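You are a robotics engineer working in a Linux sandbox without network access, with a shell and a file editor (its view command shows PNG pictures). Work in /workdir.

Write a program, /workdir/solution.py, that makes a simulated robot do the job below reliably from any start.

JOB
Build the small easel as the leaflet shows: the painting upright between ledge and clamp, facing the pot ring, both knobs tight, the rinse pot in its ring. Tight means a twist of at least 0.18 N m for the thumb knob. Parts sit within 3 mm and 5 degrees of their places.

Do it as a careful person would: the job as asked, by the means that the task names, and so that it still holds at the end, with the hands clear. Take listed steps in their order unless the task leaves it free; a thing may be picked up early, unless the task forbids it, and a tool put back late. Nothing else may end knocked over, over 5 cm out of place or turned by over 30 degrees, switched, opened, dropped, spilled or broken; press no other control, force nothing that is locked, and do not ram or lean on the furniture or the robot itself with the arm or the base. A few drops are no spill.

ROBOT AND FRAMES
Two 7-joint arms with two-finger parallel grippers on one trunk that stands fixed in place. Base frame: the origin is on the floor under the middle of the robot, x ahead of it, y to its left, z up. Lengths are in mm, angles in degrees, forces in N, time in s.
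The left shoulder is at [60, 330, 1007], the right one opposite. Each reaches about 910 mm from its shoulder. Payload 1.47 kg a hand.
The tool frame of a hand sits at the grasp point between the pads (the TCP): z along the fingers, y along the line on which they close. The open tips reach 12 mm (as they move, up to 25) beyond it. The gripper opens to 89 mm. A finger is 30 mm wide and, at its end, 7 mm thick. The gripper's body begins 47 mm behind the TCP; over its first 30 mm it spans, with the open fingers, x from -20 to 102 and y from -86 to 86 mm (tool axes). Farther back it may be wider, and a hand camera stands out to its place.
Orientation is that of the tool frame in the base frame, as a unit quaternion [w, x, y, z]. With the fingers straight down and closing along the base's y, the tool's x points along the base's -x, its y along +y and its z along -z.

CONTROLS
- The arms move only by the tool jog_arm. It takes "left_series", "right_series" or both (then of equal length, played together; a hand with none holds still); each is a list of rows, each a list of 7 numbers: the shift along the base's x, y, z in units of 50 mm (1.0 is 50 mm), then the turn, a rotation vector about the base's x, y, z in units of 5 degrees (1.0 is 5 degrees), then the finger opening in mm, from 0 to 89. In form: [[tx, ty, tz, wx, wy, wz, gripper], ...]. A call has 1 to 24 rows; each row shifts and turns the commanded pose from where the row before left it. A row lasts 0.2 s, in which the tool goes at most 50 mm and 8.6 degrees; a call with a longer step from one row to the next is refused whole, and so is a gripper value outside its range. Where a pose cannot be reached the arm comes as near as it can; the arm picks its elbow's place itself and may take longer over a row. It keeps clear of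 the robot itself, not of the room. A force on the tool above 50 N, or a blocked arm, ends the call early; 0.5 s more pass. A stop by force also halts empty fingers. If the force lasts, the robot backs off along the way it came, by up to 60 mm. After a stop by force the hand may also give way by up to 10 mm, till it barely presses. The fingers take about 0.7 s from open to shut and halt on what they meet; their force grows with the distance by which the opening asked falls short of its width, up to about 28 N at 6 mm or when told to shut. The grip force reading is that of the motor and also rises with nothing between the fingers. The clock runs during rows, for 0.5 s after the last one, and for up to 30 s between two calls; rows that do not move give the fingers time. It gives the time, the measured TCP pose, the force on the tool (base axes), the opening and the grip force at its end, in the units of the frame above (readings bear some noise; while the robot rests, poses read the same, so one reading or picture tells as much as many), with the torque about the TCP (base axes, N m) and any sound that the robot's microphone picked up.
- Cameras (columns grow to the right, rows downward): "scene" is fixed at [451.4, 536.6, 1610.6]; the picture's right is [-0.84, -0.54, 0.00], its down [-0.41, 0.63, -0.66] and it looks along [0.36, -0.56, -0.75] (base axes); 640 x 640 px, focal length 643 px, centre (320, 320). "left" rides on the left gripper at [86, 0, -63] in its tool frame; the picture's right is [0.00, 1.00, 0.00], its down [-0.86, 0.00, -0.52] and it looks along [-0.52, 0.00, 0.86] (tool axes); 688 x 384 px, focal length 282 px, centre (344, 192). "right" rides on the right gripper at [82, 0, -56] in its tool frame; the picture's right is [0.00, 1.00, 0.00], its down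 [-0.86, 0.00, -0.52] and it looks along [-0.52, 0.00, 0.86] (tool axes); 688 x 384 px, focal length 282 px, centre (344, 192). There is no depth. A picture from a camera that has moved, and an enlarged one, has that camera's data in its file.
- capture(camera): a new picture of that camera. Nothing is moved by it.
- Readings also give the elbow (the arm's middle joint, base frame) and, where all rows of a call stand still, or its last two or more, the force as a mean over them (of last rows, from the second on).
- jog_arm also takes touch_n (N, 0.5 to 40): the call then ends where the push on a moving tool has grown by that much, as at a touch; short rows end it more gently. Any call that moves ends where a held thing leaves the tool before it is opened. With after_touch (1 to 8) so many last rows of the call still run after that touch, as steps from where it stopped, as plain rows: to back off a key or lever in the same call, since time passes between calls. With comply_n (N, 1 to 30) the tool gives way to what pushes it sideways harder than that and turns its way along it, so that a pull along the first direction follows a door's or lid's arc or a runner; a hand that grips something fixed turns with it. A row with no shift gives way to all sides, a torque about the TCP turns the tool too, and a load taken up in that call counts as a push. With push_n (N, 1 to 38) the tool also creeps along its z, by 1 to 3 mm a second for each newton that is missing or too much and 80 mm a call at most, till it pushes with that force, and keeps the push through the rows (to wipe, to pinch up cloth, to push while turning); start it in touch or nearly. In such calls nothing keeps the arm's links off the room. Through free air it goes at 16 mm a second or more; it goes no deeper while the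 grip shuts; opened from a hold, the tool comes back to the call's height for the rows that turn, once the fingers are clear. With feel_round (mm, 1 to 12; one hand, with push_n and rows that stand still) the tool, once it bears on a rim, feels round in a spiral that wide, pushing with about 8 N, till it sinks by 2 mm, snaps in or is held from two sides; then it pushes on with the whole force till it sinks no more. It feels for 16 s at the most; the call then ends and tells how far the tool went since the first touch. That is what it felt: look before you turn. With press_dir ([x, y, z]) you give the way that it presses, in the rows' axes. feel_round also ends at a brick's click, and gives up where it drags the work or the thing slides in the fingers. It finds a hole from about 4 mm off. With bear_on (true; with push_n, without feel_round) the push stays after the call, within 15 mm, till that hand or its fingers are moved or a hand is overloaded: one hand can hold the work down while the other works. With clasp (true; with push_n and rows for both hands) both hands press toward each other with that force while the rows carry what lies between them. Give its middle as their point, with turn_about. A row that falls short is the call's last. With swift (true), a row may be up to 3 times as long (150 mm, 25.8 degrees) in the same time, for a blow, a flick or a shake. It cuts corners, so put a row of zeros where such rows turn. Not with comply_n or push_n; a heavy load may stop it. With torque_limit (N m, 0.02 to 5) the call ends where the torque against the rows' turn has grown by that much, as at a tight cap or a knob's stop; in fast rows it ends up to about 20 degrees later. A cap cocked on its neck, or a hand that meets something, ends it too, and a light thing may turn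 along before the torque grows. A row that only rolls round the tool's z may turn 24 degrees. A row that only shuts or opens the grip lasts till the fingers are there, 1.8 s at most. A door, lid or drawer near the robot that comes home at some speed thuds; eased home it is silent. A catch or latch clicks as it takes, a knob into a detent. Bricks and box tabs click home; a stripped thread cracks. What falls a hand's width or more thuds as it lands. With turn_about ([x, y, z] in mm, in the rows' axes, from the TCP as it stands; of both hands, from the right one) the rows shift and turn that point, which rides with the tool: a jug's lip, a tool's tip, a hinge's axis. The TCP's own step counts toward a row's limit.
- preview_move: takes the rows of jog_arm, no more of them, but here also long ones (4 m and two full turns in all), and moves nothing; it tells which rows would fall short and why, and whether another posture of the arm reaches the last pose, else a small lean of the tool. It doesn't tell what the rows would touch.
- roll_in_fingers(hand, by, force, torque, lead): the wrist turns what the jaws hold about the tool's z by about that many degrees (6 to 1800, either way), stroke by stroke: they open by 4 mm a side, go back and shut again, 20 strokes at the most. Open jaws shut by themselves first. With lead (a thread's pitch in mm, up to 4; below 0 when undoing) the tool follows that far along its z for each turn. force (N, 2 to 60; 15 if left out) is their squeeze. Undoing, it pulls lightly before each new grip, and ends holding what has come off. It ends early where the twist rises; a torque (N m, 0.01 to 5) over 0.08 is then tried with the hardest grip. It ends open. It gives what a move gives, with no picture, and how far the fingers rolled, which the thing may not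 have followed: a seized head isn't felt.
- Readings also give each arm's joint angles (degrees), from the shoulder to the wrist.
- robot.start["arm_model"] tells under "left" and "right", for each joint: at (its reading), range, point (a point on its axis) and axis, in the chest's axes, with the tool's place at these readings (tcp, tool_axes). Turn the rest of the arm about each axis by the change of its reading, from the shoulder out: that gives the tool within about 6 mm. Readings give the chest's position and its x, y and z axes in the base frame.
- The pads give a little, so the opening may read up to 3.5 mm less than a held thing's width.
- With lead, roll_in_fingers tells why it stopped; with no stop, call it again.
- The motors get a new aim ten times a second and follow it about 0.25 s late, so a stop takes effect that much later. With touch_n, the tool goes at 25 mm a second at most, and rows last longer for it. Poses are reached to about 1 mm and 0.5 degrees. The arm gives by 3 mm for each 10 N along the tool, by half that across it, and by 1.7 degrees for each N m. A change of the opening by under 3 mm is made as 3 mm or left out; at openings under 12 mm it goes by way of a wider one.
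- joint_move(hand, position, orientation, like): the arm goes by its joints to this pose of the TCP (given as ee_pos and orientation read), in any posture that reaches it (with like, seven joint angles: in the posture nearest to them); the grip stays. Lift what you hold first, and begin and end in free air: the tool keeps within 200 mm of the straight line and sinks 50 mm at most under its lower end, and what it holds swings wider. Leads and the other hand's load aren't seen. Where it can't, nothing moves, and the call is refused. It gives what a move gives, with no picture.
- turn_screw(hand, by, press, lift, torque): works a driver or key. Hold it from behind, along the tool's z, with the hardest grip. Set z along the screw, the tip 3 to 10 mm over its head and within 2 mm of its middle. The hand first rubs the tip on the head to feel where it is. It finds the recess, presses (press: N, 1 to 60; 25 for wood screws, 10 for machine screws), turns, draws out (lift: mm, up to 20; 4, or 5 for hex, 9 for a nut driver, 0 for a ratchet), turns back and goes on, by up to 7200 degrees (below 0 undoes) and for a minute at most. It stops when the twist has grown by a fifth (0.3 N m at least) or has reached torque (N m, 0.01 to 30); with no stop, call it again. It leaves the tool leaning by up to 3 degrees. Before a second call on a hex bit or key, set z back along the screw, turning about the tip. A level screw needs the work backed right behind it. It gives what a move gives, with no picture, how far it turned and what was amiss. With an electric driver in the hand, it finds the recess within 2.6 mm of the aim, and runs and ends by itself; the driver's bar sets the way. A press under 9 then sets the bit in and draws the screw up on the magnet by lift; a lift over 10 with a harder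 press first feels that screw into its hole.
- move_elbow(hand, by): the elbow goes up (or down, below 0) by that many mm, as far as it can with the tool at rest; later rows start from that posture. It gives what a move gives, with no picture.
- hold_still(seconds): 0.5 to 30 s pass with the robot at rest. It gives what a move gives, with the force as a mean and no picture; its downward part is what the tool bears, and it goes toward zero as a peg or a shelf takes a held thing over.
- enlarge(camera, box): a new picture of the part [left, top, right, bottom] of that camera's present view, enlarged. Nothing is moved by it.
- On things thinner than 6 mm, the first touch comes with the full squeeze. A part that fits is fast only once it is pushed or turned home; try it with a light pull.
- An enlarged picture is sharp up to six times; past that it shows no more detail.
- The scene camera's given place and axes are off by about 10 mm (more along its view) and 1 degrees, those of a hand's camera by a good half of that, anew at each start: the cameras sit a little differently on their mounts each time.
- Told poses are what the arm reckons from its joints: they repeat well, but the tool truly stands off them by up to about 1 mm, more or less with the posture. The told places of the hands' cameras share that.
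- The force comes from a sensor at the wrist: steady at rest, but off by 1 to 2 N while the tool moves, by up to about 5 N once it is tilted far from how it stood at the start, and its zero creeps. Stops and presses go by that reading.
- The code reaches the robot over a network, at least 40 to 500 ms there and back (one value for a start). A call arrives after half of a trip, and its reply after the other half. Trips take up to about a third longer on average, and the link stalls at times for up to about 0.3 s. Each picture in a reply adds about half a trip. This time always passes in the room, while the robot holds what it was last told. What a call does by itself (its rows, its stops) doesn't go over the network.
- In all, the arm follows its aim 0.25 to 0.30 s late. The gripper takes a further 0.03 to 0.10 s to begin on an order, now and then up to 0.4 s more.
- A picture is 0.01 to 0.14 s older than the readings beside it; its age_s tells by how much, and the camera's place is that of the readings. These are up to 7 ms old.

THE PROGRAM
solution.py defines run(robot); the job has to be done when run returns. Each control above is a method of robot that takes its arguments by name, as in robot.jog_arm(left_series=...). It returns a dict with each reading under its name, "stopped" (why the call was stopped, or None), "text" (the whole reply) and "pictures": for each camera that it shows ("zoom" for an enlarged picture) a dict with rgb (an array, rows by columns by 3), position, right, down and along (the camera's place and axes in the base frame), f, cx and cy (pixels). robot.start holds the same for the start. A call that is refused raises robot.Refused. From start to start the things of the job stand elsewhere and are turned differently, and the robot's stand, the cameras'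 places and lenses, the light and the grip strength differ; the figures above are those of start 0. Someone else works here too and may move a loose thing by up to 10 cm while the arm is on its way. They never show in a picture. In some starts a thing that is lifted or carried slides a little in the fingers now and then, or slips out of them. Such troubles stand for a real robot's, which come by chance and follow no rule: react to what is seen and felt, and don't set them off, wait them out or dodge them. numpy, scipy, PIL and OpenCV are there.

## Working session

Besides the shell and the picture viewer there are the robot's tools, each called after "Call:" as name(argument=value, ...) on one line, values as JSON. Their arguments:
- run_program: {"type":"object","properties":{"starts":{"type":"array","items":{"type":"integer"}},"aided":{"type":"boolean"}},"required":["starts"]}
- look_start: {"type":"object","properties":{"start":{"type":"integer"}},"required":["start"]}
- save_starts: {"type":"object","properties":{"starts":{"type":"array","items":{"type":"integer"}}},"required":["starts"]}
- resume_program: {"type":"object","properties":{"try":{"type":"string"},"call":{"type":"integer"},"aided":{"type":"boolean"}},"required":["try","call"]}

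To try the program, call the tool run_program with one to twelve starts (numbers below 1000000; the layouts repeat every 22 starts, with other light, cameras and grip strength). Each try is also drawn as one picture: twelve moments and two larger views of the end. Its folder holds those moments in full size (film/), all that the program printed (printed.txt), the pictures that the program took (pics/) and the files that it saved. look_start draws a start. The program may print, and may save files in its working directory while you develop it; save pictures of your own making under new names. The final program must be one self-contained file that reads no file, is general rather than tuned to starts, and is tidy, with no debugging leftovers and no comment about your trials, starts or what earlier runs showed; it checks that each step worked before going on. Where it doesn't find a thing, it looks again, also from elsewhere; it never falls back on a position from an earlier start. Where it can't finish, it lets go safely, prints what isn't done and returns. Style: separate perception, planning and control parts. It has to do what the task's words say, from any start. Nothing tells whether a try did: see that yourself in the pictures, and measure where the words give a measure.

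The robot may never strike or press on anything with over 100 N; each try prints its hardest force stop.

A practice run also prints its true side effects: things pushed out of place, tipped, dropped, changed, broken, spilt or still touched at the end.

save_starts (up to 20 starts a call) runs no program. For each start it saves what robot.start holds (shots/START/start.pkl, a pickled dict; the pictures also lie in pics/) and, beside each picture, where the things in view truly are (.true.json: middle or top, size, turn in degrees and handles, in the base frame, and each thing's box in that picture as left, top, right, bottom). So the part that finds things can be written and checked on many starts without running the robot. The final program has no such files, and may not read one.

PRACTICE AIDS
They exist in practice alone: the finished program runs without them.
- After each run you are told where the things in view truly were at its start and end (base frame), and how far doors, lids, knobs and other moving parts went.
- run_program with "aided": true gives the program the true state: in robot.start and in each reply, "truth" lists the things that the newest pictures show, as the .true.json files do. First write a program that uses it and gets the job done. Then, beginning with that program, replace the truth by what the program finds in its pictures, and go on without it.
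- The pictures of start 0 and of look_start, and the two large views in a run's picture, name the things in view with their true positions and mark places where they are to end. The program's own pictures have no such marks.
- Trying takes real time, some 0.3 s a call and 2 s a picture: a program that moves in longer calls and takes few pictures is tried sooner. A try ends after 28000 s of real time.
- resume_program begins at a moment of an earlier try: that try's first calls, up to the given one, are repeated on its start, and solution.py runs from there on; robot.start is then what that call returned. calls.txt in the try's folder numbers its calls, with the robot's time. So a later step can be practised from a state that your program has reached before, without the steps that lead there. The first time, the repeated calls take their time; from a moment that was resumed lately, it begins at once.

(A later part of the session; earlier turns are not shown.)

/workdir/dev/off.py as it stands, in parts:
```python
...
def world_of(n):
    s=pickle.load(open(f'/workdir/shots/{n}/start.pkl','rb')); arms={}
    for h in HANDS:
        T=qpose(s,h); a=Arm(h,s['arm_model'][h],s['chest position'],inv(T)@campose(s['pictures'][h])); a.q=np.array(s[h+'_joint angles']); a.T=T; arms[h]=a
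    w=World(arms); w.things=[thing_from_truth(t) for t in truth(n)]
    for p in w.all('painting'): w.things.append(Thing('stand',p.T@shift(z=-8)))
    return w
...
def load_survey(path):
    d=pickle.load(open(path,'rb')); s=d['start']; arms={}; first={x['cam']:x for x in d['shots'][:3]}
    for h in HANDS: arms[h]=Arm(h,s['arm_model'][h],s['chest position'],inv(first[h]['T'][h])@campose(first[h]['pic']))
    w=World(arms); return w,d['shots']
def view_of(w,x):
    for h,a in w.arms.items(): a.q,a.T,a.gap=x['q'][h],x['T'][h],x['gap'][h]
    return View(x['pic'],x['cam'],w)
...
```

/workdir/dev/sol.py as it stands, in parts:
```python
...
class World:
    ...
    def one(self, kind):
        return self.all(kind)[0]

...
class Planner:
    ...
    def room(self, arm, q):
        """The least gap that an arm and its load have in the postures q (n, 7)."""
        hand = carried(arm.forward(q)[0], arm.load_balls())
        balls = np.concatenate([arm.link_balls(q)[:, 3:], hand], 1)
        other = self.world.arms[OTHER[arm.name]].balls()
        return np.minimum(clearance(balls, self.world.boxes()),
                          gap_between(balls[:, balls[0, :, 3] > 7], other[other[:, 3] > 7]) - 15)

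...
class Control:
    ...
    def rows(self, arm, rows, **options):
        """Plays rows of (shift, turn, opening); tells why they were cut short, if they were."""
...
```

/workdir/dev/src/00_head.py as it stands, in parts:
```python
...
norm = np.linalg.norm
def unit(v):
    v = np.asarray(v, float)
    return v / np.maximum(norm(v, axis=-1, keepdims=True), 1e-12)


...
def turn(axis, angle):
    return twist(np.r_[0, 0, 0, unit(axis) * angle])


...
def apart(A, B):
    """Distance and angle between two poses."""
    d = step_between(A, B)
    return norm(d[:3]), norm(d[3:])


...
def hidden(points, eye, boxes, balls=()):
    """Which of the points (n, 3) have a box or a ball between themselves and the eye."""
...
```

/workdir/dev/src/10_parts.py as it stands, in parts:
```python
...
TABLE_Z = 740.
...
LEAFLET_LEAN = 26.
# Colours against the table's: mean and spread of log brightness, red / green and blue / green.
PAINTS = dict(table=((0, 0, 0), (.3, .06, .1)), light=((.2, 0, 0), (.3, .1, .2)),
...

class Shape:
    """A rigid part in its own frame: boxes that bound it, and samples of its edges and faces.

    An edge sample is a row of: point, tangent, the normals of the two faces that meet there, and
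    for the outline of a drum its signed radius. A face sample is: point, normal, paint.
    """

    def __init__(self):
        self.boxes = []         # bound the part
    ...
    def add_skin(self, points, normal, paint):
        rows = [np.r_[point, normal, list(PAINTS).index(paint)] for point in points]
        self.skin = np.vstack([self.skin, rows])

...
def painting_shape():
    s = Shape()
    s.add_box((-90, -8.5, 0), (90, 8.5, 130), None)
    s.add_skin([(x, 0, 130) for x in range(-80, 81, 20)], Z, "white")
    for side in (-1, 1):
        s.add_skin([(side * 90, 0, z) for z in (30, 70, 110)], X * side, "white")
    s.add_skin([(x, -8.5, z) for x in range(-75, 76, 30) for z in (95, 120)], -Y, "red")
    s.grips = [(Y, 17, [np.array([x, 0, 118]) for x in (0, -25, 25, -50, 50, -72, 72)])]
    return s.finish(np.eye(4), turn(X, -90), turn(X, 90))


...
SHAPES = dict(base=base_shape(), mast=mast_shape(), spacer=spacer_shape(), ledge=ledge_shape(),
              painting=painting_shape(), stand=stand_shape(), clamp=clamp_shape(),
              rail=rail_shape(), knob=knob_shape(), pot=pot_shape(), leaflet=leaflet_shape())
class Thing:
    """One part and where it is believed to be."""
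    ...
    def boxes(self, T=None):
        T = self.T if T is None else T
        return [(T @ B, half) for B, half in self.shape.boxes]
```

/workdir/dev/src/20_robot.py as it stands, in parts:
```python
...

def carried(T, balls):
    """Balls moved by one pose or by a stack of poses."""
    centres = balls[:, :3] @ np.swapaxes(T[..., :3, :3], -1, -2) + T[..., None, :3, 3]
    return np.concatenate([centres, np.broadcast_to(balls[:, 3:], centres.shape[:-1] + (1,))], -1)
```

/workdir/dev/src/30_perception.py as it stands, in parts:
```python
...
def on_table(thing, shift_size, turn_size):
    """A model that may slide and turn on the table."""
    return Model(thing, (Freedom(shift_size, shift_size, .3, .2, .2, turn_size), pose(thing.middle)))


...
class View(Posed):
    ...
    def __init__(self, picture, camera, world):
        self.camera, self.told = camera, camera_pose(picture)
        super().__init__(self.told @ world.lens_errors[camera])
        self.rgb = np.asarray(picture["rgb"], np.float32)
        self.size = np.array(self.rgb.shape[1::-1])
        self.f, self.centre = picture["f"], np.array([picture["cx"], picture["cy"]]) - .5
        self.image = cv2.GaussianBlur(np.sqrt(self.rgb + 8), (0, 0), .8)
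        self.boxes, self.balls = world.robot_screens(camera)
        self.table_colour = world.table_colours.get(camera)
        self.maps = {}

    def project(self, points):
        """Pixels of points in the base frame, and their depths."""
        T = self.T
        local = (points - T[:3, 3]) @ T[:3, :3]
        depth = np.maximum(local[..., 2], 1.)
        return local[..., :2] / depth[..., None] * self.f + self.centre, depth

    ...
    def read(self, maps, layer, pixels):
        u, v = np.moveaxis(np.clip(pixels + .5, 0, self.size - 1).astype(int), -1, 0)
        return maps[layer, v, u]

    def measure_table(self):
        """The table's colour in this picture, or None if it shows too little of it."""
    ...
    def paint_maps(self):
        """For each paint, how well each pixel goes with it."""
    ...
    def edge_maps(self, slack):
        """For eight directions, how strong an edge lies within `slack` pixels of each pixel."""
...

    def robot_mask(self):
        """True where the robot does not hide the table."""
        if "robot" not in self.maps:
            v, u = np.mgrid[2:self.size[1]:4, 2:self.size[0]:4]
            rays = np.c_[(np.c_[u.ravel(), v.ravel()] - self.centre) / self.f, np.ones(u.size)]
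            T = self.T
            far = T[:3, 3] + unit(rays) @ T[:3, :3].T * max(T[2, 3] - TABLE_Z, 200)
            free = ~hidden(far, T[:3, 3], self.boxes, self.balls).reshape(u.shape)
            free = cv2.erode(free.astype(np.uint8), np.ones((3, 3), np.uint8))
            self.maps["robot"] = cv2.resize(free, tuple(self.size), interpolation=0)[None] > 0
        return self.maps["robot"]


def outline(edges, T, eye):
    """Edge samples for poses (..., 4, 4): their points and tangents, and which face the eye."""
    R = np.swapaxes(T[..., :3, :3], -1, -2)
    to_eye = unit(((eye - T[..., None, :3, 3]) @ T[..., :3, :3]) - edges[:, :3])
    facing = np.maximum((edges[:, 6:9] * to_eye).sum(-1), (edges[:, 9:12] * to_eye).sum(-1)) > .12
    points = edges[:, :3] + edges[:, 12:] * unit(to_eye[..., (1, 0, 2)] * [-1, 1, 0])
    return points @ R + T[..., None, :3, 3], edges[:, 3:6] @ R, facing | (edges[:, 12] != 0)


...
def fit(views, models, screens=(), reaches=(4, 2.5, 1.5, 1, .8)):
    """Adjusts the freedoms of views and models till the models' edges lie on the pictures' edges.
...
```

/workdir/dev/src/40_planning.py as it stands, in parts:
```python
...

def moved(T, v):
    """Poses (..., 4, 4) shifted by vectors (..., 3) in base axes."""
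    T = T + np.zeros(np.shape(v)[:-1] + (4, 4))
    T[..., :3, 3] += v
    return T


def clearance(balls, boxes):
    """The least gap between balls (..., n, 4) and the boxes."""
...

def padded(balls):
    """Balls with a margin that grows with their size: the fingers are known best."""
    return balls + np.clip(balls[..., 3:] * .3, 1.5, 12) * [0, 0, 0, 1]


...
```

```bash
cd /workdir/dev; python3 - <<'E'
s=open('src/10_parts.py').read()
a=s.index("# Colours against"); b=s.index("class Shape:")
s=s[:a]+'''# Lit faces against the table's colour: mean and spread of log brightness, red/green, blue/green.
PAINTS = dict(table=((-.03, 0, 0), (.22, .07, .11)), light=((.25, -.03, .04), (.13, .06, .09)),
              dark=((-.75, .27, -.2), (.33, .1, .17)), black=((-1.2, .06, .12), (.5, .11, .12)),
              green=((-.6, -.9, .17), (.3, .28, .12)), white=((.3, -.17, .25), (.33, .08, .12)),
              red=((-1.2, 1.5, -.3), (.7, .6, .5)))


'''+s[b:]
s=s.replace('''    s.add_skin([(x, -8.5, z) for x in range(-75, 76, 30) for z in (95, 120)], -Y, "red")''','''    s.add_skin([(x, -8.5, z) for x in range(-45, 46, 18) for z in (108, 122)], -Y, "red")''')
open('src/10_parts.py','w').write(s)
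E
cat > src/32_search.py <<'E'


def some(rows, most):
    return rows[np.linspace(0, len(rows) - 1, min(most, len(rows))).round().astype(int)]


def paint_match(views, shape, poses, most=40):
    """For poses (n, 4, 4), how well the colours of the shape's lit faces agree with the pictures."""
    skin = shape.skin
    lit = (skin[:, 3:6] @ poses[0, 2, :3] > .4) | (skin[:, 6] == list(PAINTS).index("red"))
    skin, R = some(skin[lit], most), poses[:, :3, :3].transpose(0, 2, 1)
    points, normals = skin[:, :3] @ R + poses[:, None, :3, 3], skin[:, 3:6] @ R
    total, count = np.full(len(poses), .3), np.ones(len(poses))
    for view in views if len(skin) else []:
        pixels = view.project(points)[0]
        seen = view.is_free(pixels) & (((view.T[:3, 3] - points) * normals).sum(-1) > 0)
        total += (view.read(view.paint_maps(), skin[:, 6].astype(int), pixels) * seen).sum(1)
        count += seen.sum(1)
    return total / count


def edge_match(views, samples, poses, slack):
    """For poses (n, 4, 4), how well each view's edge samples lie on edges, to `slack` mm."""
    total, count = np.zeros(len(poses)), np.zeros(len(poses))
    for view, edges in zip(views, samples):
        if len(edges):
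            points, tangents, facing = outline(edges, poses, view.T[:3, 3])
            pixels, depth = view.project(points)
            along = view.project(points + tangents)[0] - pixels
            layer = np.round(np.arctan2(along[..., 1], along[..., 0]) * 8 / np.pi).astype(int) % 8
            seen = facing & view.is_free(pixels)
            maps = view.edge_maps(slack * view.f / np.median(depth[:, 0]))
            total += (view.read(maps, layer, pixels) * seen).sum(1)
            count += seen.sum(1)
    return total / (count + .08 * max(map(len, samples)) + 1)


def jittered(poses, axes, pivot, sizes, n, chance):
    """Each pose and n - 1 others near it, shifted along the axes and turned about its pivot."""
    x = chance.normal(size=(len(poses), n, 6)) * sizes
    x[:, 0] = 0
    x, poses = x.reshape(-1, 6), np.repeat(poses, n, 0)
    spot = poses[:, :3, :3] @ pivot + poses[:, :3, 3] + x[:, :3] @ axes.T
    spin = Rotation.from_rotvec(np.radians(x[:, 3:]) @ axes.T).as_matrix()
    poses[:, :3, :3] = spin @ poses[:, :3, :3]
    poses[:, :3, 3] = spot - poses[:, :3, :3] @ pivot
    return poses


def best_apart(poses, scores, pivot, most, distance):
    """The numbers of the best poses that are not alike."""
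    order = np.argsort(-scores)[:40 * most]
    marks = np.c_[poses[order, :3, :3] @ pivot + poses[order, :3, 3],
                  poses[order, :3, :3].reshape(-1, 9) * 25]
    kept, left = [], np.ones(len(order), bool)
    while left.any() and len(kept) < most:
        k = left.argmax()
        kept.append(order[k])
        left &= norm(marks - marks[k], axis=1) > distance
    return kept


def climb(score, poses, axes, pivot, sizes, slack, tries):
    """Improves each of the poses by ever smaller chance steps; gives them with their scores."""
    chance = np.random.default_rng(1)
    for share in (1, .65, .4, .25, .15):
        near = jittered(poses, axes, pivot, np.multiply(sizes, share), tries, chance)
        scores = score(near, max(slack * share, .8)).reshape(len(poses), tries)
        poses = near[scores.argmax(1) + tries * np.arange(len(poses))]
    return poses, scores.max(1)


def round_shape(shape):
    return len(shape.same) >= 16


def candidates(views, shape, rest, spots, most, height=TABLE_Z):
    """The likeliest poses, best first, of a shape that lies in one way on one of the spots."""
    upright = abs(rest[2, 2]) > .99
    period = 360 / (sum(S[2, 2] > 0 for S in shape.same) if upright else 1)
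    step = np.clip(900 / shape.radius, 7.5, 22.5)
    turns = np.array([turn(Z, yaw) @ rest for yaw in np.arange(0, period - 1, step)])
    poses = moved(turns[None], np.c_[spots, np.full(len(spots), height)][:, None]).reshape(-1, 4, 4)
    upward = shape.edges[(shape.edges[:, 6:9] + shape.edges[:, 9:12]) @ rest[2, :3] > -1.5]

    def score(poses, slack, n=90):
        edges = edge_match(views, [some(upward, n)] * len(views), poses, slack)
        return edges * (.15 + paint_match(views, shape, poses, n // 3))

    poses = poses[np.argsort(-paint_match(views, shape, poses, 9))[:max(len(poses) // 7, 3000)]]
    scores = score(poses, 7, 44)
    poses = poses[best_apart(poses, scores, shape.middle, 10 * most, 14)]
    poses, scores = climb(score, poses, np.eye(3), shape.middle, (5, 5, 0, 0, 0, step / 2), 5, 14)
    return poses[best_apart(poses, scores, shape.middle, most, 12)]


Find = namedtuple("Find", "score thing")


def finds(views, kind, spots, screens=(), rests=1, most=4, height=TABLE_Z):
    """Where a part may lie on the table, best first, each with a score from 0 to 1."""
    shape, found = SHAPES[kind], []
    for k, rest in enumerate(shape.rests[:rests]):
        for T in candidates(views, shape, rest, spots, most, height):
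            model = on_table(Thing(kind, T), 4, 4)
            fit(views, [model], screens, (3, 2, 1.2))
            paint = paint_match(views, shape, model.T[None])[0]
            score = model.support * min(1, .3 + paint) * model.seen / (model.seen + 8)
            found.append(Find(score - .04 * bool(k), Thing(kind, model.T)))
    return sorted(found, key=lambda find: -find.score)


def grid(lo, hi, step=9.):
    return np.mgrid[lo[0]:hi[0]:step, lo[1]:hi[1]:step].reshape(2, -1).T


def overlap(a, b):
    """Whether two things would take up the same room."""
    return min(clearance(carried(a.T, a.shape.balls), b.boxes()),
               clearance(carried(b.T, b.shape.balls), a.boxes())) < -4
E
python3 - <<'E'
p='/workdir/dev/src/30_perception.py'
s=open(p).read()
a=s.index("    def robot_mask"); b=s.index("def outline")
s=s[:a]+'''    def is_free(self, pixels):
        """Which pixels lie in the picture and are not taken up by the robot."""
        if "free" not in self.maps:
            v, u = np.mgrid[2:self.size[1]:4, 2:self.size[0]:4]
            rays = np.c_[(np.c_[u.ravel(), v.ravel()] - self.centre) / self.f, np.ones(u.size)]
            T = self.T
            far = T[:3, 3] + unit(rays) @ T[:3, :3].T * self.depth
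            free = ~hidden(far, T[:3, 3], self.boxes, self.balls).reshape(u.shape)
            free = cv2.erode(free.astype(np.uint8), np.ones((3, 3), np.uint8))
            free = cv2.resize(free, tuple(self.size), interpolation=cv2.INTER_NEAREST) > 0
            self.maps["free"] = np.pad(free[2:-2, 2:-2], 2)[None]
        return self.read(self.maps["free"], 0, pixels)


'''+s[b:]
s=s.replace("        self.maps = {}\n","        self.depth = max(self.told[2, 3] - TABLE_Z, 200)    # of what is looked at\n        self.maps = {}\n")
open(p,'w').write(s)
# move generic geometry helpers to the head
p='/workdir/dev/src/40_planning.py'
s=open(p).read()
a=s.index("def moved("); b=s.index("def padded(")
helpers=s[a:b]; open(p,'w').write(s[:a]+s[b:])
p='/workdir/dev/src/20_robot.py'
s=open(p).read(); a=s.index("def carried("); car=s[a:]; open(p,'w').write(s[:a])
p='/workdir/dev/src/00_head.py'
s=open(p).read(); open(p,'w').write(s+car+helpers)
E
./build.sh; cat > v3.py <<'E'
# detection of the base in single uncalibrated views
from off import *
import sys
for path in sorted(glob.glob('/workdir/runs/00[89]_start*/survey.pkl'))[int(sys.argv[1])::2]:
    n=int(path.split('start')[1].split('/')[0]); w,shots=load_survey(path); B=world_of(n).one('base'); out=[]; t0=time.time()
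    for x in shots:
        v=view_of(w,x); v.table_colour=v.measure_table()
        if v.table_colour is None: out.append(x['cam'][0]+':-'); continue
        f=finds([v],'base',grid((540,-300),(860,120),12),most=2)
        d=apart(f[0].thing.T,B.T); out.append(f"{x['cam'][0]}:{f[0].score:.2f}/{f[1].score if len(f)>1 else 0:.2f}({d[0]:.0f},{d[1]:.0f})")
    print(n,*out,round(time.time()-t0))
E
export OMP_NUM_THREADS=1 OPENBLAS_NUM_THREADS=1; (python3 v3.py 0 > /tmp/a.txt & python3 v3.py 1 > /tmp/b.txt; wait); cat /tmp/a.txt /tmp/b.txt
```

```text
1314 ../solution.py
0 s:0.82/0.55(16,0) l:0.80/0.46(4,0) r:0.63/0.42(7,1) l:0.96/0.48(2,0) l:0.92/0.52(3,0) l:0.96/0.51(3,0) r:0.44/0.28(8,0) r:0.36/0.26(13,0) r:0.51/0.36(18,0) s:0.83/0.54(16,0) 4
2 s:0.96/0.37(28,1) l:0.86/0.31(4,0) r:0.83/0.41(10,1) l:0.96/0.38(2,0) l:0.91/0.50(4,0) l:0.93/0.59(4,0) r:0.96/0.40(3,1) r:0.92/0.48(6,1) r:0.76/0.52(2,1) s:0.92/0.27(28,1) 4
10 s:0.95/0.58(8,0) l:0.47/0.25(5,1) r:0.78/0.41(14,0) l:0.41/0.35(182,139) l:0.33/0.30(8,1) l:0.32/0.24(2,2) r:0.52/0.30(12,0) s:0.84/0.40(10,0) 3
12 s:0.77/0.61(21,0) l:0.58/0.34(6,1) r:0.69/0.31(2,0) l:0.57/0.37(7,1) l:0.45/0.27(3,1) l:0.53/0.35(8,1) r:0.54/0.33(7,1) r:0.48/0.27(3,0) r:0.63/0.40(8,0) s:0.79/0.51(20,0) 4
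14 s:0.91/0.55(19,2) l:0.39/0.33(114,169) r:0.62/0.25(4,0) l:0.80/0.53(14,0) l:0.66/0.32(9,0) l:0.92/0.44(11,0) r:0.60/0.35(9,0) s:0.91/0.64(19,2) 3
4 s:0.72/0.42(29,0) l:0.45/0.31(1,1) r:0.64/0.33(8,0) l:0.39/0.33(18,1) l:0.40/0.32(8,0) l:0.53/0.32(18,1) r:0.68/0.32(2,1) r:0.63/0.37(1,0) r:0.71/0.42(6,0) s:0.76/0.53(29,1) 3
6 s:0.82/0.57(16,1) l:0.87/0.43(8,0) r:0.73/0.30(9,1) l:0.89/0.38(10,0) l:0.65/0.47(9,0) l:0.60/0.42(10,0) r:0.78/0.40(3,1) s:0.81/0.37(16,1) 3
8 s:0.84/0.57(7,1) l:0.73/0.36(13,0) r:0.76/0.51(7,0) l:0.89/0.55(9,1) l:0.48/0.31(12,0) l:0.77/0.50(13,0) r:0.41/0.31(11,2) r:0.50/0.18(12,1) r:0.54/0.38(14,0) s:0.84/0.56(7,1) 4
1 s:0.80/0.57(34,0) l:0.35/0.26(173,102) r:0.82/0.51(7,0) l:0.87/0.42(2,0) l:0.79/0.46(2,0) l:0.76/0.43(4,0) r:0.93/0.37(5,0) r:0.92/0.50(5,0) r:0.92/0.45(3,0) s:0.80/0.56(34,0) 4
3 s:0.66/0.39(28,1) l:0.60/0.37(16,0) r:0.64/0.42(13,0) l:0.41/0.24(3,1) l:0.40/0.29(7,1) l:0.61/0.43(3,1) r:0.93/0.47(6,1) r:0.92/0.37(57,1) r:0.91/0.57(53,1) s:0.66/0.36(84,0) 4
11 s:0.81/0.56(10,1) l:0.65/0.52(22,0) r:0.84/0.38(8,1) l:0.47/0.31(3,0) l:0.48/0.34(11,0) r:0.93/0.46(4,1) r:0.82/0.38(2,1) r:0.87/0.36(6,1) s:0.78/0.65(10,1) 3
13 s:0.88/0.57(6,0) l:0.71/0.51(18,1) r:0.83/0.37(7,0) l:0.55/0.40(14,0) l:0.46/0.33(8,1) l:0.66/0.51(8,1) r:0.88/0.26(8,0) r:0.92/0.55(7,0) r:0.94/0.46(9,0) s:0.89/0.57(6,0) 4
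15 s:0.57/0.37(21,0) l:0.63/0.33(12,1) r:0.75/0.47(10,1) l:0.53/0.37(8,1) l:0.36/0.30(16,1) l:0.64/0.40(13,1) r:0.92/0.39(7,1) r:0.70/0.48(8,0) r:0.91/0.62(8,0) s:0.59/0.42(23,0) 4
5 s:0.90/0.63(18,0) l:0.69/0.30(4,1) r:0.59/0.34(12,0) l:0.80/0.44(13,1) l:0.68/0.41(9,1) r:0.62/0.36(8,1) r:0.48/0.25(4,0) r:0.72/0.33(8,0) s:0.73/0.36(19,1) 3
7 s:0.94/0.57(19,2) l:0.60/0.30(13,0) r:0.87/0.55(9,1) l:0.78/0.38(5,1) l:0.37/0.24(10,1) l:0.63/0.34(9,1) r:0.68/0.29(7,1) r:0.84/0.41(8,0) r:0.83/0.47(10,1) s:0.94/0.56(19,2) 3
9 s:0.90/0.53(24,0) l:0.83/0.44(5,0) r:0.67/0.25(6,1) l:0.81/0.46(9,0) l:0.91/0.37(6,0) l:0.96/0.49(3,0) r:0.47/0.29(4,0) s:0.90/0.57(24,0) 3
```

```bash
cd /workdir; ls dev dev/src; wc -l dev/src/*
```

```text
dev:
build.sh
e1.py
e2.py
e3.py
e4.py
fake.py
g1.py
k0.py
k1.py
lib0.py
m1.py
m2.py
m3.py
mount0.npy
mount0b.npy
off.py
p1.py
s1.py
sheet.py
sol.py
src
t1.py
v1.py
v2.py
v3.py
vis0.py

dev/src:
00_head.py
10_parts.py
20_robot.py
25_world.py
30_perception.py
32_search.py
40_planning.py
45_ways.py
50_control.py
  166 dev/src/00_head.py
  259 dev/src/10_parts.py
  153 dev/src/20_robot.py
   42 dev/src/25_world.py
  222 dev/src/30_perception.py
  120 dev/src/32_search.py
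  192 dev/src/40_planning.py
   83 dev/src/45_ways.py
   77 dev/src/50_control.py
 1314 total
```

```bash
cd /workdir/dev; cat src/00_head.py src/10_parts.py
```

```text
"""Builds the small easel: masts, spacers, ledge, painting, clamp, head rail, knobs, rinse pot.

Sections: geometry and part models, robot model, perception, planning, control, the job.
Lengths are in mm, angles in degrees, and a pose is a 4 x 4 matrix in the robot's base frame.
"""
import itertools
from collections import namedtuple

import cv2
import numpy as np
from scipy.sparse.csgraph import dijkstra
from scipy.spatial.transform import Rotation


class Trouble(Exception):
    """A step did not go as planned; it may be tried again."""


# ======================================================================================
# Geometry
# ======================================================================================
X, Y, Z = np.eye(3)
norm = np.linalg.norm


def unit(v):
    v = np.asarray(v, float)
    return v / np.maximum(norm(v, axis=-1, keepdims=True), 1e-12)


def pose(p=(0, 0, 0), R=np.eye(3)):
    T = np.eye(4)
    T[:3, :3], T[:3, 3] = R, p
    return T


def shift(x=0., y=0., z=0.):
    return pose((x, y, z))


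def twist(v):
    """Pose from a shift and a rotation vector."""
    return pose(v[:3], Rotation.from_rotvec(np.radians(v[3:6])).as_matrix())


def turn(axis, angle):
    return twist(np.r_[0, 0, 0, unit(axis) * angle])


def inv(T):
    return pose(-T[:3, :3].T @ T[:3, 3], T[:3, :3].T)


def apply(T, points):
    return np.asarray(points, float) @ T[:3, :3].T + T[:3, 3]


def frame(p, y, z):
    """Pose at p with the given z axis and its y axis as near to y as can be."""
    z = unit(z)
    x = unit(np.cross(y, z))
    return pose(p, np.array([x, np.cross(z, x), z]).T)


def step_between(A, B):
    """Shift and rotation vector, in base axes, that lead from pose A to pose B."""
    spin = Rotation.from_matrix(B[:3, :3] @ A[:3, :3].T).as_rotvec()
    return np.r_[B[:3, 3] - A[:3, 3], np.degrees(spin)]


def apart(A, B):
    """Distance and angle between two poses."""
    d = step_between(A, B)
    return norm(d[:3]), norm(d[3:])


def blend(A, B, t):
    d = step_between(A, B) * t
    return pose(A[:3, 3] + d[:3], twist(d)[:3, :3] @ A[:3, :3])


def heading(angle):
    return np.array([np.cos(np.radians(angle)), np.sin(np.radians(angle)), 0.])


def yaw_of(v):
    return np.degrees(np.arctan2(v[1], v[0]))


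def box(lo, hi, T=np.eye(4)):
    """A box as its middle pose and half sizes."""
    lo, hi = np.asarray(lo, float), np.asarray(hi, float)
    return T @ pose((lo + hi) / 2), np.abs(hi - lo) / 2


def box_distances(points, boxes):
    """Signed distances of points (..., 3) from each of the boxes: (..., boxes)."""
    R = np.concatenate([T[:3, :3] for T, _ in boxes], axis=1)
    offset = np.concatenate([T[:3, 3] @ T[:3, :3] for T, _ in boxes])
    d = np.abs(points @ R - offset) - np.concatenate([half for _, half in boxes])
    a, b, c = d[..., 0::3], d[..., 1::3], d[..., 2::3]
    outside = np.sqrt(np.maximum(a, 0) ** 2 + np.maximum(b, 0) ** 2 + np.maximum(c, 0) ** 2)
    return outside + np.minimum(np.maximum(np.maximum(a, b), c), 0)


def hidden(points, eye, boxes, balls=()):
    """Which of the points (n, 3) have a box or a ball between themselves and the eye."""
    rays = eye - points
    covered = np.zeros(len(points), bool)
    if len(boxes):
        R = np.concatenate([T[:3, :3] for T, _ in boxes], axis=1)
        start = points @ R - np.concatenate([T[:3, 3] @ T[:3, :3] for T, _ in boxes])
        half, pace = np.concatenate([half for _, half in boxes]) - .4, rays @ R + 1e-9
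        ends = np.array([(-half - start) / pace, (half - start) / pace])
        ends = ends.reshape(2, len(points), len(boxes), 3)
        enters, leaves = ends.min(0).max(-1), ends.max(0).min(-1)
        covered |= (np.maximum(enters, 0) < np.minimum(leaves, 1)).any(1)
    if len(balls):
        to_ball, away = balls[:, :3] - eye, -unit(rays)
        along = away @ to_ball.T
        covered |= (((to_ball ** 2).sum(1) - along ** 2 < balls[:, 3] ** 2) & (along > 0)
                    & (along < norm(rays, axis=1)[:, None])).any(1)
    return covered


def fill_with_balls(boxes, largest=14.):
    """Balls (x, y, z, radius) that roughly fill the boxes."""
    balls = []
    for T, half in boxes:
        r = np.clip(half.min(), 4., largest)
        spans = [np.linspace(-max(h - r, 0), max(h - r, 0), int(np.ceil(max(h - r, 0) / r)) + 1)
                 for h in half]
        centres = apply(T, list(itertools.product(*spans)))
        balls.append(np.c_[centres, np.full(len(centres), r)])
    return np.concatenate(balls)


def carried(T, balls):
    """Balls moved by one pose or by a stack of poses."""
    centres = balls[:, :3] @ np.swapaxes(T[..., :3, :3], -1, -2) + T[..., None, :3, 3]
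    return np.concatenate([centres, np.broadcast_to(balls[:, 3:], centres.shape[:-1] + (1,))], -1)


def moved(T, v):
    """Poses (..., 4, 4) shifted by vectors (..., 3) in base axes."""
    T = T + np.zeros(np.shape(v)[:-1] + (4, 4))
    T[..., :3, 3] += v
    return T


def clearance(balls, boxes):
    """The least gap between balls (..., n, 4) and the boxes."""
    centres = balls[..., :3].reshape(-1, 3)
    lo, hi = centres.min(0), centres.max(0)
    near = [(T, half) for T, half in boxes
            if norm(np.clip(T[:3, 3], lo, hi) - T[:3, 3]) < norm(half) + 150] or boxes[:1]
    return (box_distances(balls[..., :3], near).min(-1) - balls[..., 3]).min(-1)


def gap_between(balls, others):
    """The least gap between balls (..., n, 4) and other balls (m, 4)."""
    a, b = balls[..., :3], others[:, :3]
    square = (a * a).sum(-1)[..., None] - 2 * a @ b.T + (b * b).sum(-1)
    return (np.sqrt(np.maximum(square, 0)) - balls[..., 3:] - others[:, 3]).min((-1, -2))


# ======================================================================================
# Part models
# ======================================================================================
TABLE_Z = 740.
MAST_X = 55.            # the masts stand this far to either side of the easel's middle
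MAST_WOOD, MAST_TIP, SOCKET_DEPTH = 239., 261., 33.
SHOULDER = MAST_WOOD - SOCKET_DEPTH
MAST_FRAME = shift(0, 23, 54) @ turn(X, -10)    # top of the socket block; z along the masts
RING = shift(70, -56, 16)                       # floor of the pot ring
LEAFLET_LEAN = 26.
# Lit faces against the table's colour: mean and spread of log brightness, red/green, blue/green.
PAINTS = dict(table=((-.03, 0, 0), (.22, .07, .11)), light=((.25, -.03, .04), (.13, .06, .09)),
              dark=((-.75, .27, -.2), (.33, .1, .17)), black=((-1.2, .06, .12), (.5, .11, .12)),
              green=((-.6, -.9, .17), (.3, .28, .12)), white=((.3, -.17, .25), (.33, .08, .12)),
              red=((-1.2, 1.5, -.3), (.7, .6, .5)))


class Shape:
    """A rigid part in its own frame: boxes that bound it, and samples of its edges and faces.

    An edge sample is a row of: point, tangent, the normals of the two faces that meet there, and
    for the outline of a drum its signed radius. A face sample is: point, normal, paint.
    """

    def __init__(self):
        self.boxes = []         # bound the part
        self.solids = []        # lie within it, and so hide its own edges
        self.edges = np.zeros((0, 13))
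        self.skin = np.zeros((0, 7))
        self.grips = []         # closing axis, width, points that the pads may be set on
        self.same = [np.eye(4)]     # turns that leave the part as it is

    def add_edge(self, a, b, n1, n2, spacing=6., radius=0.):
        a, b = np.asarray(a, float), np.asarray(b, float)
        n = int(np.clip(norm(b - a) / spacing, 2, 24))
        points = a + np.outer((np.arange(n) + 1) / (n + 1), b - a)
        rest = np.tile(np.r_[unit(b - a), unit(n1), unit(n2), radius], (n, 1))
        self.edges = np.vstack([self.edges, np.c_[points, rest]])

    def add_skin(self, points, normal, paint):
        rows = [np.r_[point, normal, list(PAINTS).index(paint)] for point in points]
        self.skin = np.vstack([self.skin, rows])

    def add_box(self, lo, hi, paint, T=np.eye(4), spacing=6., skip=lambda middle: False):
        self.boxes.append(box(lo, hi, T))
        self.solids.append(self.boxes[-1])
        ends = np.array([lo, hi], float)
        for k, i, j in ((0, 1, 2), (1, 2, 0), (2, 0, 1)):
            for si, sj in itertools.product((0, 1), repeat=2):
                a = ends.copy()
                a[:, i], a[:, j] = ends[si, i], ends[sj, j]
                if not skip(a.mean(0)):
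                    self.add_edge(*apply(T, a), T[:3, i] * (2 * si - 1), T[:3, j] * (2 * sj - 1),
                                  spacing)
        counts = np.round((ends[1] - ends[0]) / (5 * spacing)).astype(int)
        for k, side in itertools.product(range(3), (0, 1)):
            spans = [np.linspace(a, b, 2 * n + 1)[1::2] for a, b, n in zip(*ends, counts)]
            spans[k] = [ends[side, k]]
            if paint and all(len(span) for span in spans):
                self.add_skin(apply(T, list(itertools.product(*spans))), T[:3, k] * (2 * side - 1),
                              paint)

    def add_rectangle(self, middle, width, depth, up=1, T=np.eye(4), spacing=3.5):
        """The rim of a hole, or a label, in a face that looks up or down."""
        corners = apply(T, np.add(middle, np.array(
            [[-1, -1, 0], [1, -1, 0], [1, 1, 0], [-1, 1, 0]]) * [width / 2, depth / 2, 0]))
        for k in range(4):
            self.add_edge(corners[k - 1], corners[k], T[:3, 2] * up, T[:3, 2] * up, spacing)

    def add_circle(self, middle, radius, up=1, outer=False, n=24):
        for angle in np.arange(n) * 360 / n:
            d = heading(angle)
            row = np.r_[middle + radius * d, np.cross(Z, d), Z * up, d if outer else Z * up, 0]
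            self.edges = np.vstack([self.edges, row])

    def add_drum(self, radius, bottom, top, paint, rims=(-1, 1), spacing=3.):
        self.boxes.append(box((-radius, -radius, bottom), (radius, radius, top)))
        self.solids.append(box(*np.array([[-1, -1, 0], [1, 1, 0]]) * radius * .7
                               + [Z * bottom, Z * top]))
        for side in (-1, 1):
            self.add_edge(Z * bottom, Z * top, 0 * Z, 0 * Z, spacing, side * radius)
            if side in rims:
                self.add_circle(Z * (top if side > 0 else bottom), radius, side, True,
                                int(np.clip(2 * radius, 8, 32)))
        for d in [heading(angle) for angle in range(0, 360, 45)] if paint else []:
            self.add_skin([radius * d + Z * (bottom + top) / 2], d, paint)

    def finish(self, *turns):
        """Completes the shape; the turns are the ways it lies on a table, the usual one first."""
        corners = np.concatenate([apply(T, half * list(itertools.product((-1, 1), repeat=3)))
                                  for T, half in self.boxes])
        self.middle = (corners.min(0) + corners.max(0)) / 2
        self.radius = norm(corners - self.middle, axis=1).max()
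        self.rests = []
        for T in (turns or (np.eye(4),)):
            middle = apply(T, self.middle)
            self.rests.append(shift(-middle[0], -middle[1], -apply(T, corners)[:, 2].min()) @ T)
        self.balls = fill_with_balls(self.boxes)
        return self


def spins(n):
    return [turn(Z, 360 * k / n) for k in range(n)]


def base_shape():
    s = Shape()
    s.add_box((-119.6, -92.1, 0), (119.6, 92.1, 15), None, spacing=10, skip=lambda m: m[2] < 10)
    s.add_box((-85, -20, -33), (85, 20, 0), "light", MAST_FRAME, skip=lambda m: m[2] < -30)
    for side in (-1, 1):
        s.add_rectangle((side * MAST_X, 0, 0), 16.5, 16.5, T=MAST_FRAME)
    s.add_rectangle((-50, -56, 16.3), 90.5, 30.5, spacing=6)
    for radius in (25.6, 29):
        s.add_circle(apply(RING, (0, 0, 12)), radius)
    s.boxes.append(box((-29, -29, 0), (29, 29, 12), RING))
    s.add_skin([(x, y, 16) for x in (-107, -55, 15, 108) for y in (-82, -22, 80)], Z, "dark")
    s.add_skin([(x, -47, 16) for x in (-80, -60, -40, -20)], Z, "white")
    s.grips = [(MAST_FRAME[:3, 1], 40, [apply(MAST_FRAME, (x, 0, -12)) for x in (0, -25, 25)])]
    return s.finish()


def mast_shape():
    s = Shape()
    s.add_box((-8, -8, 6), (8, 8, MAST_WOOD - 6), "light", spacing=5,
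              skip=lambda m: abs(m[2] - MAST_WOOD / 2) > 9)
    for T in spins(4):
        side, beside = T[:3, 0], T[:3, 1]
        for z, up in ((0, -1), (MAST_WOOD, 1)):
            end, slope = 6 * side + z * Z, side + Z * up / 3
            s.add_edge(end - 6 * beside, end + 6 * beside, Z * up, slope, spacing=2)
            s.add_edge(end + 6 * beside, end + 2 * side + 8 * beside - 6 * up * Z,
                       slope, beside + Z * up / 3)
    s.solids.append(box((-6, -6, 0), (6, 6, MAST_WOOD)))
    s.boxes = [box((-8, -8, 0), (8, 8, MAST_WOOD))]
    s.add_drum(2.9, MAST_WOOD, MAST_TIP, None, rims=(1,), spacing=1.5)
    s.grips = [(axis, 16, [Z * z for z in (130, 110, 90, 150)]) for axis in (X, Y)]
    s.same = spins(4)
    return s.finish(turn(Y, 90))


def spacer_shape():
    s = Shape()
    s.add_box((-13.9, -13.9, 0), (13.9, 13.9, 26), "black", spacing=3)
    s.add_rectangle((0, 0, 26), 17.6, 17.6)
    s.add_rectangle((0, 0, 0), 17.6, 17.6, -1)
    s.grips = [(axis, 28, [Z * 13]) for axis in (X, Y)]
    s.same = spins(4) + [T @ shift(z=26) @ turn(X, 180) for T in spins(4)]
    return s.finish(np.eye(4), turn(X, 90))


def ledge_shape():
    s = Shape()
    s.add_box((-110, -34, 0), (110, 18, 14), "light", skip=lambda m: m[1] < -33 and m[2] > 13)
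    s.add_box((-110, -34, 14), (110, -29.5, 21), None, skip=lambda m: m[2] < 15)
    for side, (z, up) in itertools.product((-1, 1), ((0, -1), (14, 1))):
        s.add_rectangle((side * MAST_X, 0, z), 18, 18, up, spacing=2.5)
    s.grips = [(Y, 52, [np.array([x, -8, 7]) for x in (0, -40, 40, -90, 90)])]
    return s.finish(np.eye(4), turn(X, 180), turn(X, 90), turn(X, -90))


def clamp_shape():
    s = Shape()
    s.add_box((-80, -32.7, 0), (80, 17.8, 20), "green", skip=lambda m: m[2] < 1 and abs(m[0]) > 70)
    for side in (-1, 1):
        s.add_rectangle((side * MAST_X, 0, 20), 18, 18, spacing=2.5)
        s.add_rectangle((side * MAST_X, 0, 6), 18, 18, -1, spacing=2.5)
        s.add_edge((side * 80, -28.7, 6), (side * 80, 13.8, 6), X * side, -Z)
    for y, side in ((-28.7, 1), (13.8, -1)):
        s.add_edge((-80, y, 0), (80, y, 0), Y * side, -Z)
    s.solids = [box((-80, -32.7, 6), (80, 17.8, 20)), box((-80, -32.7, 0), (80, -28.7, 6)),
                box((-80, 13.8, 0), (80, 17.8, 6))]
    s.grips = [(Y, 51, [np.array([x, -7.5, 12]) for x in (0, -20, 20)])]
    return s.finish(np.eye(4), turn(X, 180), turn(X, 90), turn(X, -90))


def rail_shape():
    s = Shape()
    s.add_box((-80, -13, 0), (80, 13, 14), "dark", spacing=5)
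    for side, (z, up) in itertools.product((-1, 1), ((0, -1), (14, 1))):
        s.add_circle(np.array([side * MAST_X, 0, z]), 5, up, n=10)
    points = [np.array([x, 0, 7]) for x in (0, -20, 20)]
    s.grips = [(Y, 26, points), (Z, 14, points)]
    s.same = spins(2) + [T @ shift(z=14) @ turn(X, 180) for T in spins(2)]
    return s.finish(np.eye(4), turn(X, 90))


def painting_shape():
    s = Shape()
    s.add_box((-90, -8.5, 0), (90, 8.5, 130), None)
    s.add_skin([(x, 0, 130) for x in range(-80, 81, 20)], Z, "white")
    for side in (-1, 1):
        s.add_skin([(side * 90, 0, z) for z in (30, 70, 110)], X * side, "white")
    s.add_skin([(x, -8.5, z) for x in range(-45, 46, 18) for z in (108, 122)], -Y, "red")
    s.grips = [(Y, 17, [np.array([x, 0, 118]) for x in (0, -25, 25, -50, 50, -72, 72)])]
    return s.finish(np.eye(4), turn(X, -90), turn(X, 90))


def stand_shape():
    s = Shape()
    s.add_box((-60, -35, 0), (60, 35, 8), "dark")
    for side in (-1, 1):
        s.add_box((-60, min(side * 9.5, side * 21), 8), (60, max(side * 9.5, side * 21), 40), "dark",
                  skip=lambda m: m[2] < 9)
    s.same = spins(2)
    return s.finish()


def knob_shape():
    s = Shape()
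    s.add_drum(14.4, 6, 18, "black")
    s.add_drum(7, 0, 6, None, rims=())
    s.add_skin([10 * heading(angle) + Z * 18 for angle in range(0, 360, 45)], Z, "black")
    s.grips = [(heading(a), 29, [Z * 12]) for a in np.arange(0, 180, 22.5)]
    s.same = spins(16)
    return s.finish(np.eye(4), turn(X, 180), turn(X, 90))


def pot_shape():
    s = Shape()
    s.add_drum(23.5, 2, 50, "white", spacing=5)
    s.boxes = [box((-23.5, -23.5, 0), (23.5, 23.5, 50))]
    s.add_circle(Z * 50, 20.5)
    s.add_skin([15 * heading(angle) + Z * 50 for angle in range(0, 360, 30)], Z, "white")
    s.grips = [(heading(a), 47, [Z * 36]) for a in np.arange(0, 180, 22.5)]
    s.same = spins(16)
    return s.finish(np.eye(4), turn(X, 180), turn(X, 90))


def leaflet_shape():
    s = Shape()
    board = turn(X, -LEAFLET_LEAN)
    s.add_box((-210, 0, 0), (210, 2, 297), None, board, spacing=15, skip=lambda m: m[1] > .5)
    s.add_skin(apply(board, [(x, 0, z) for x in range(-180, 181, 45) for z in (30, 130, 230, 280)]),
               -board[:3, 1], "white")
    s.boxes = [box((-210, 0, 0), (210, 40, 297), board)]
    return s.finish()


SHAPES = dict(base=base_shape(), mast=mast_shape(), spacer=spacer_shape(), ledge=ledge_shape(),
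              painting=painting_shape(), stand=stand_shape(), clamp=clamp_shape(),
              rail=rail_shape(), knob=knob_shape(), pot=pot_shape(), leaflet=leaflet_shape())


class Thing:
    """One part and where it is believed to be."""

    def __init__(self, kind, T):
        self.kind, self.shape, self.T = kind, SHAPES[kind], T
        self.mounted = False

    @property
    def middle(self):
        return apply(self.T, self.shape.middle)

    def boxes(self, T=None):
        T = self.T if T is None else T
        return [(T @ B, half) for B, half in self.shape.boxes]
```

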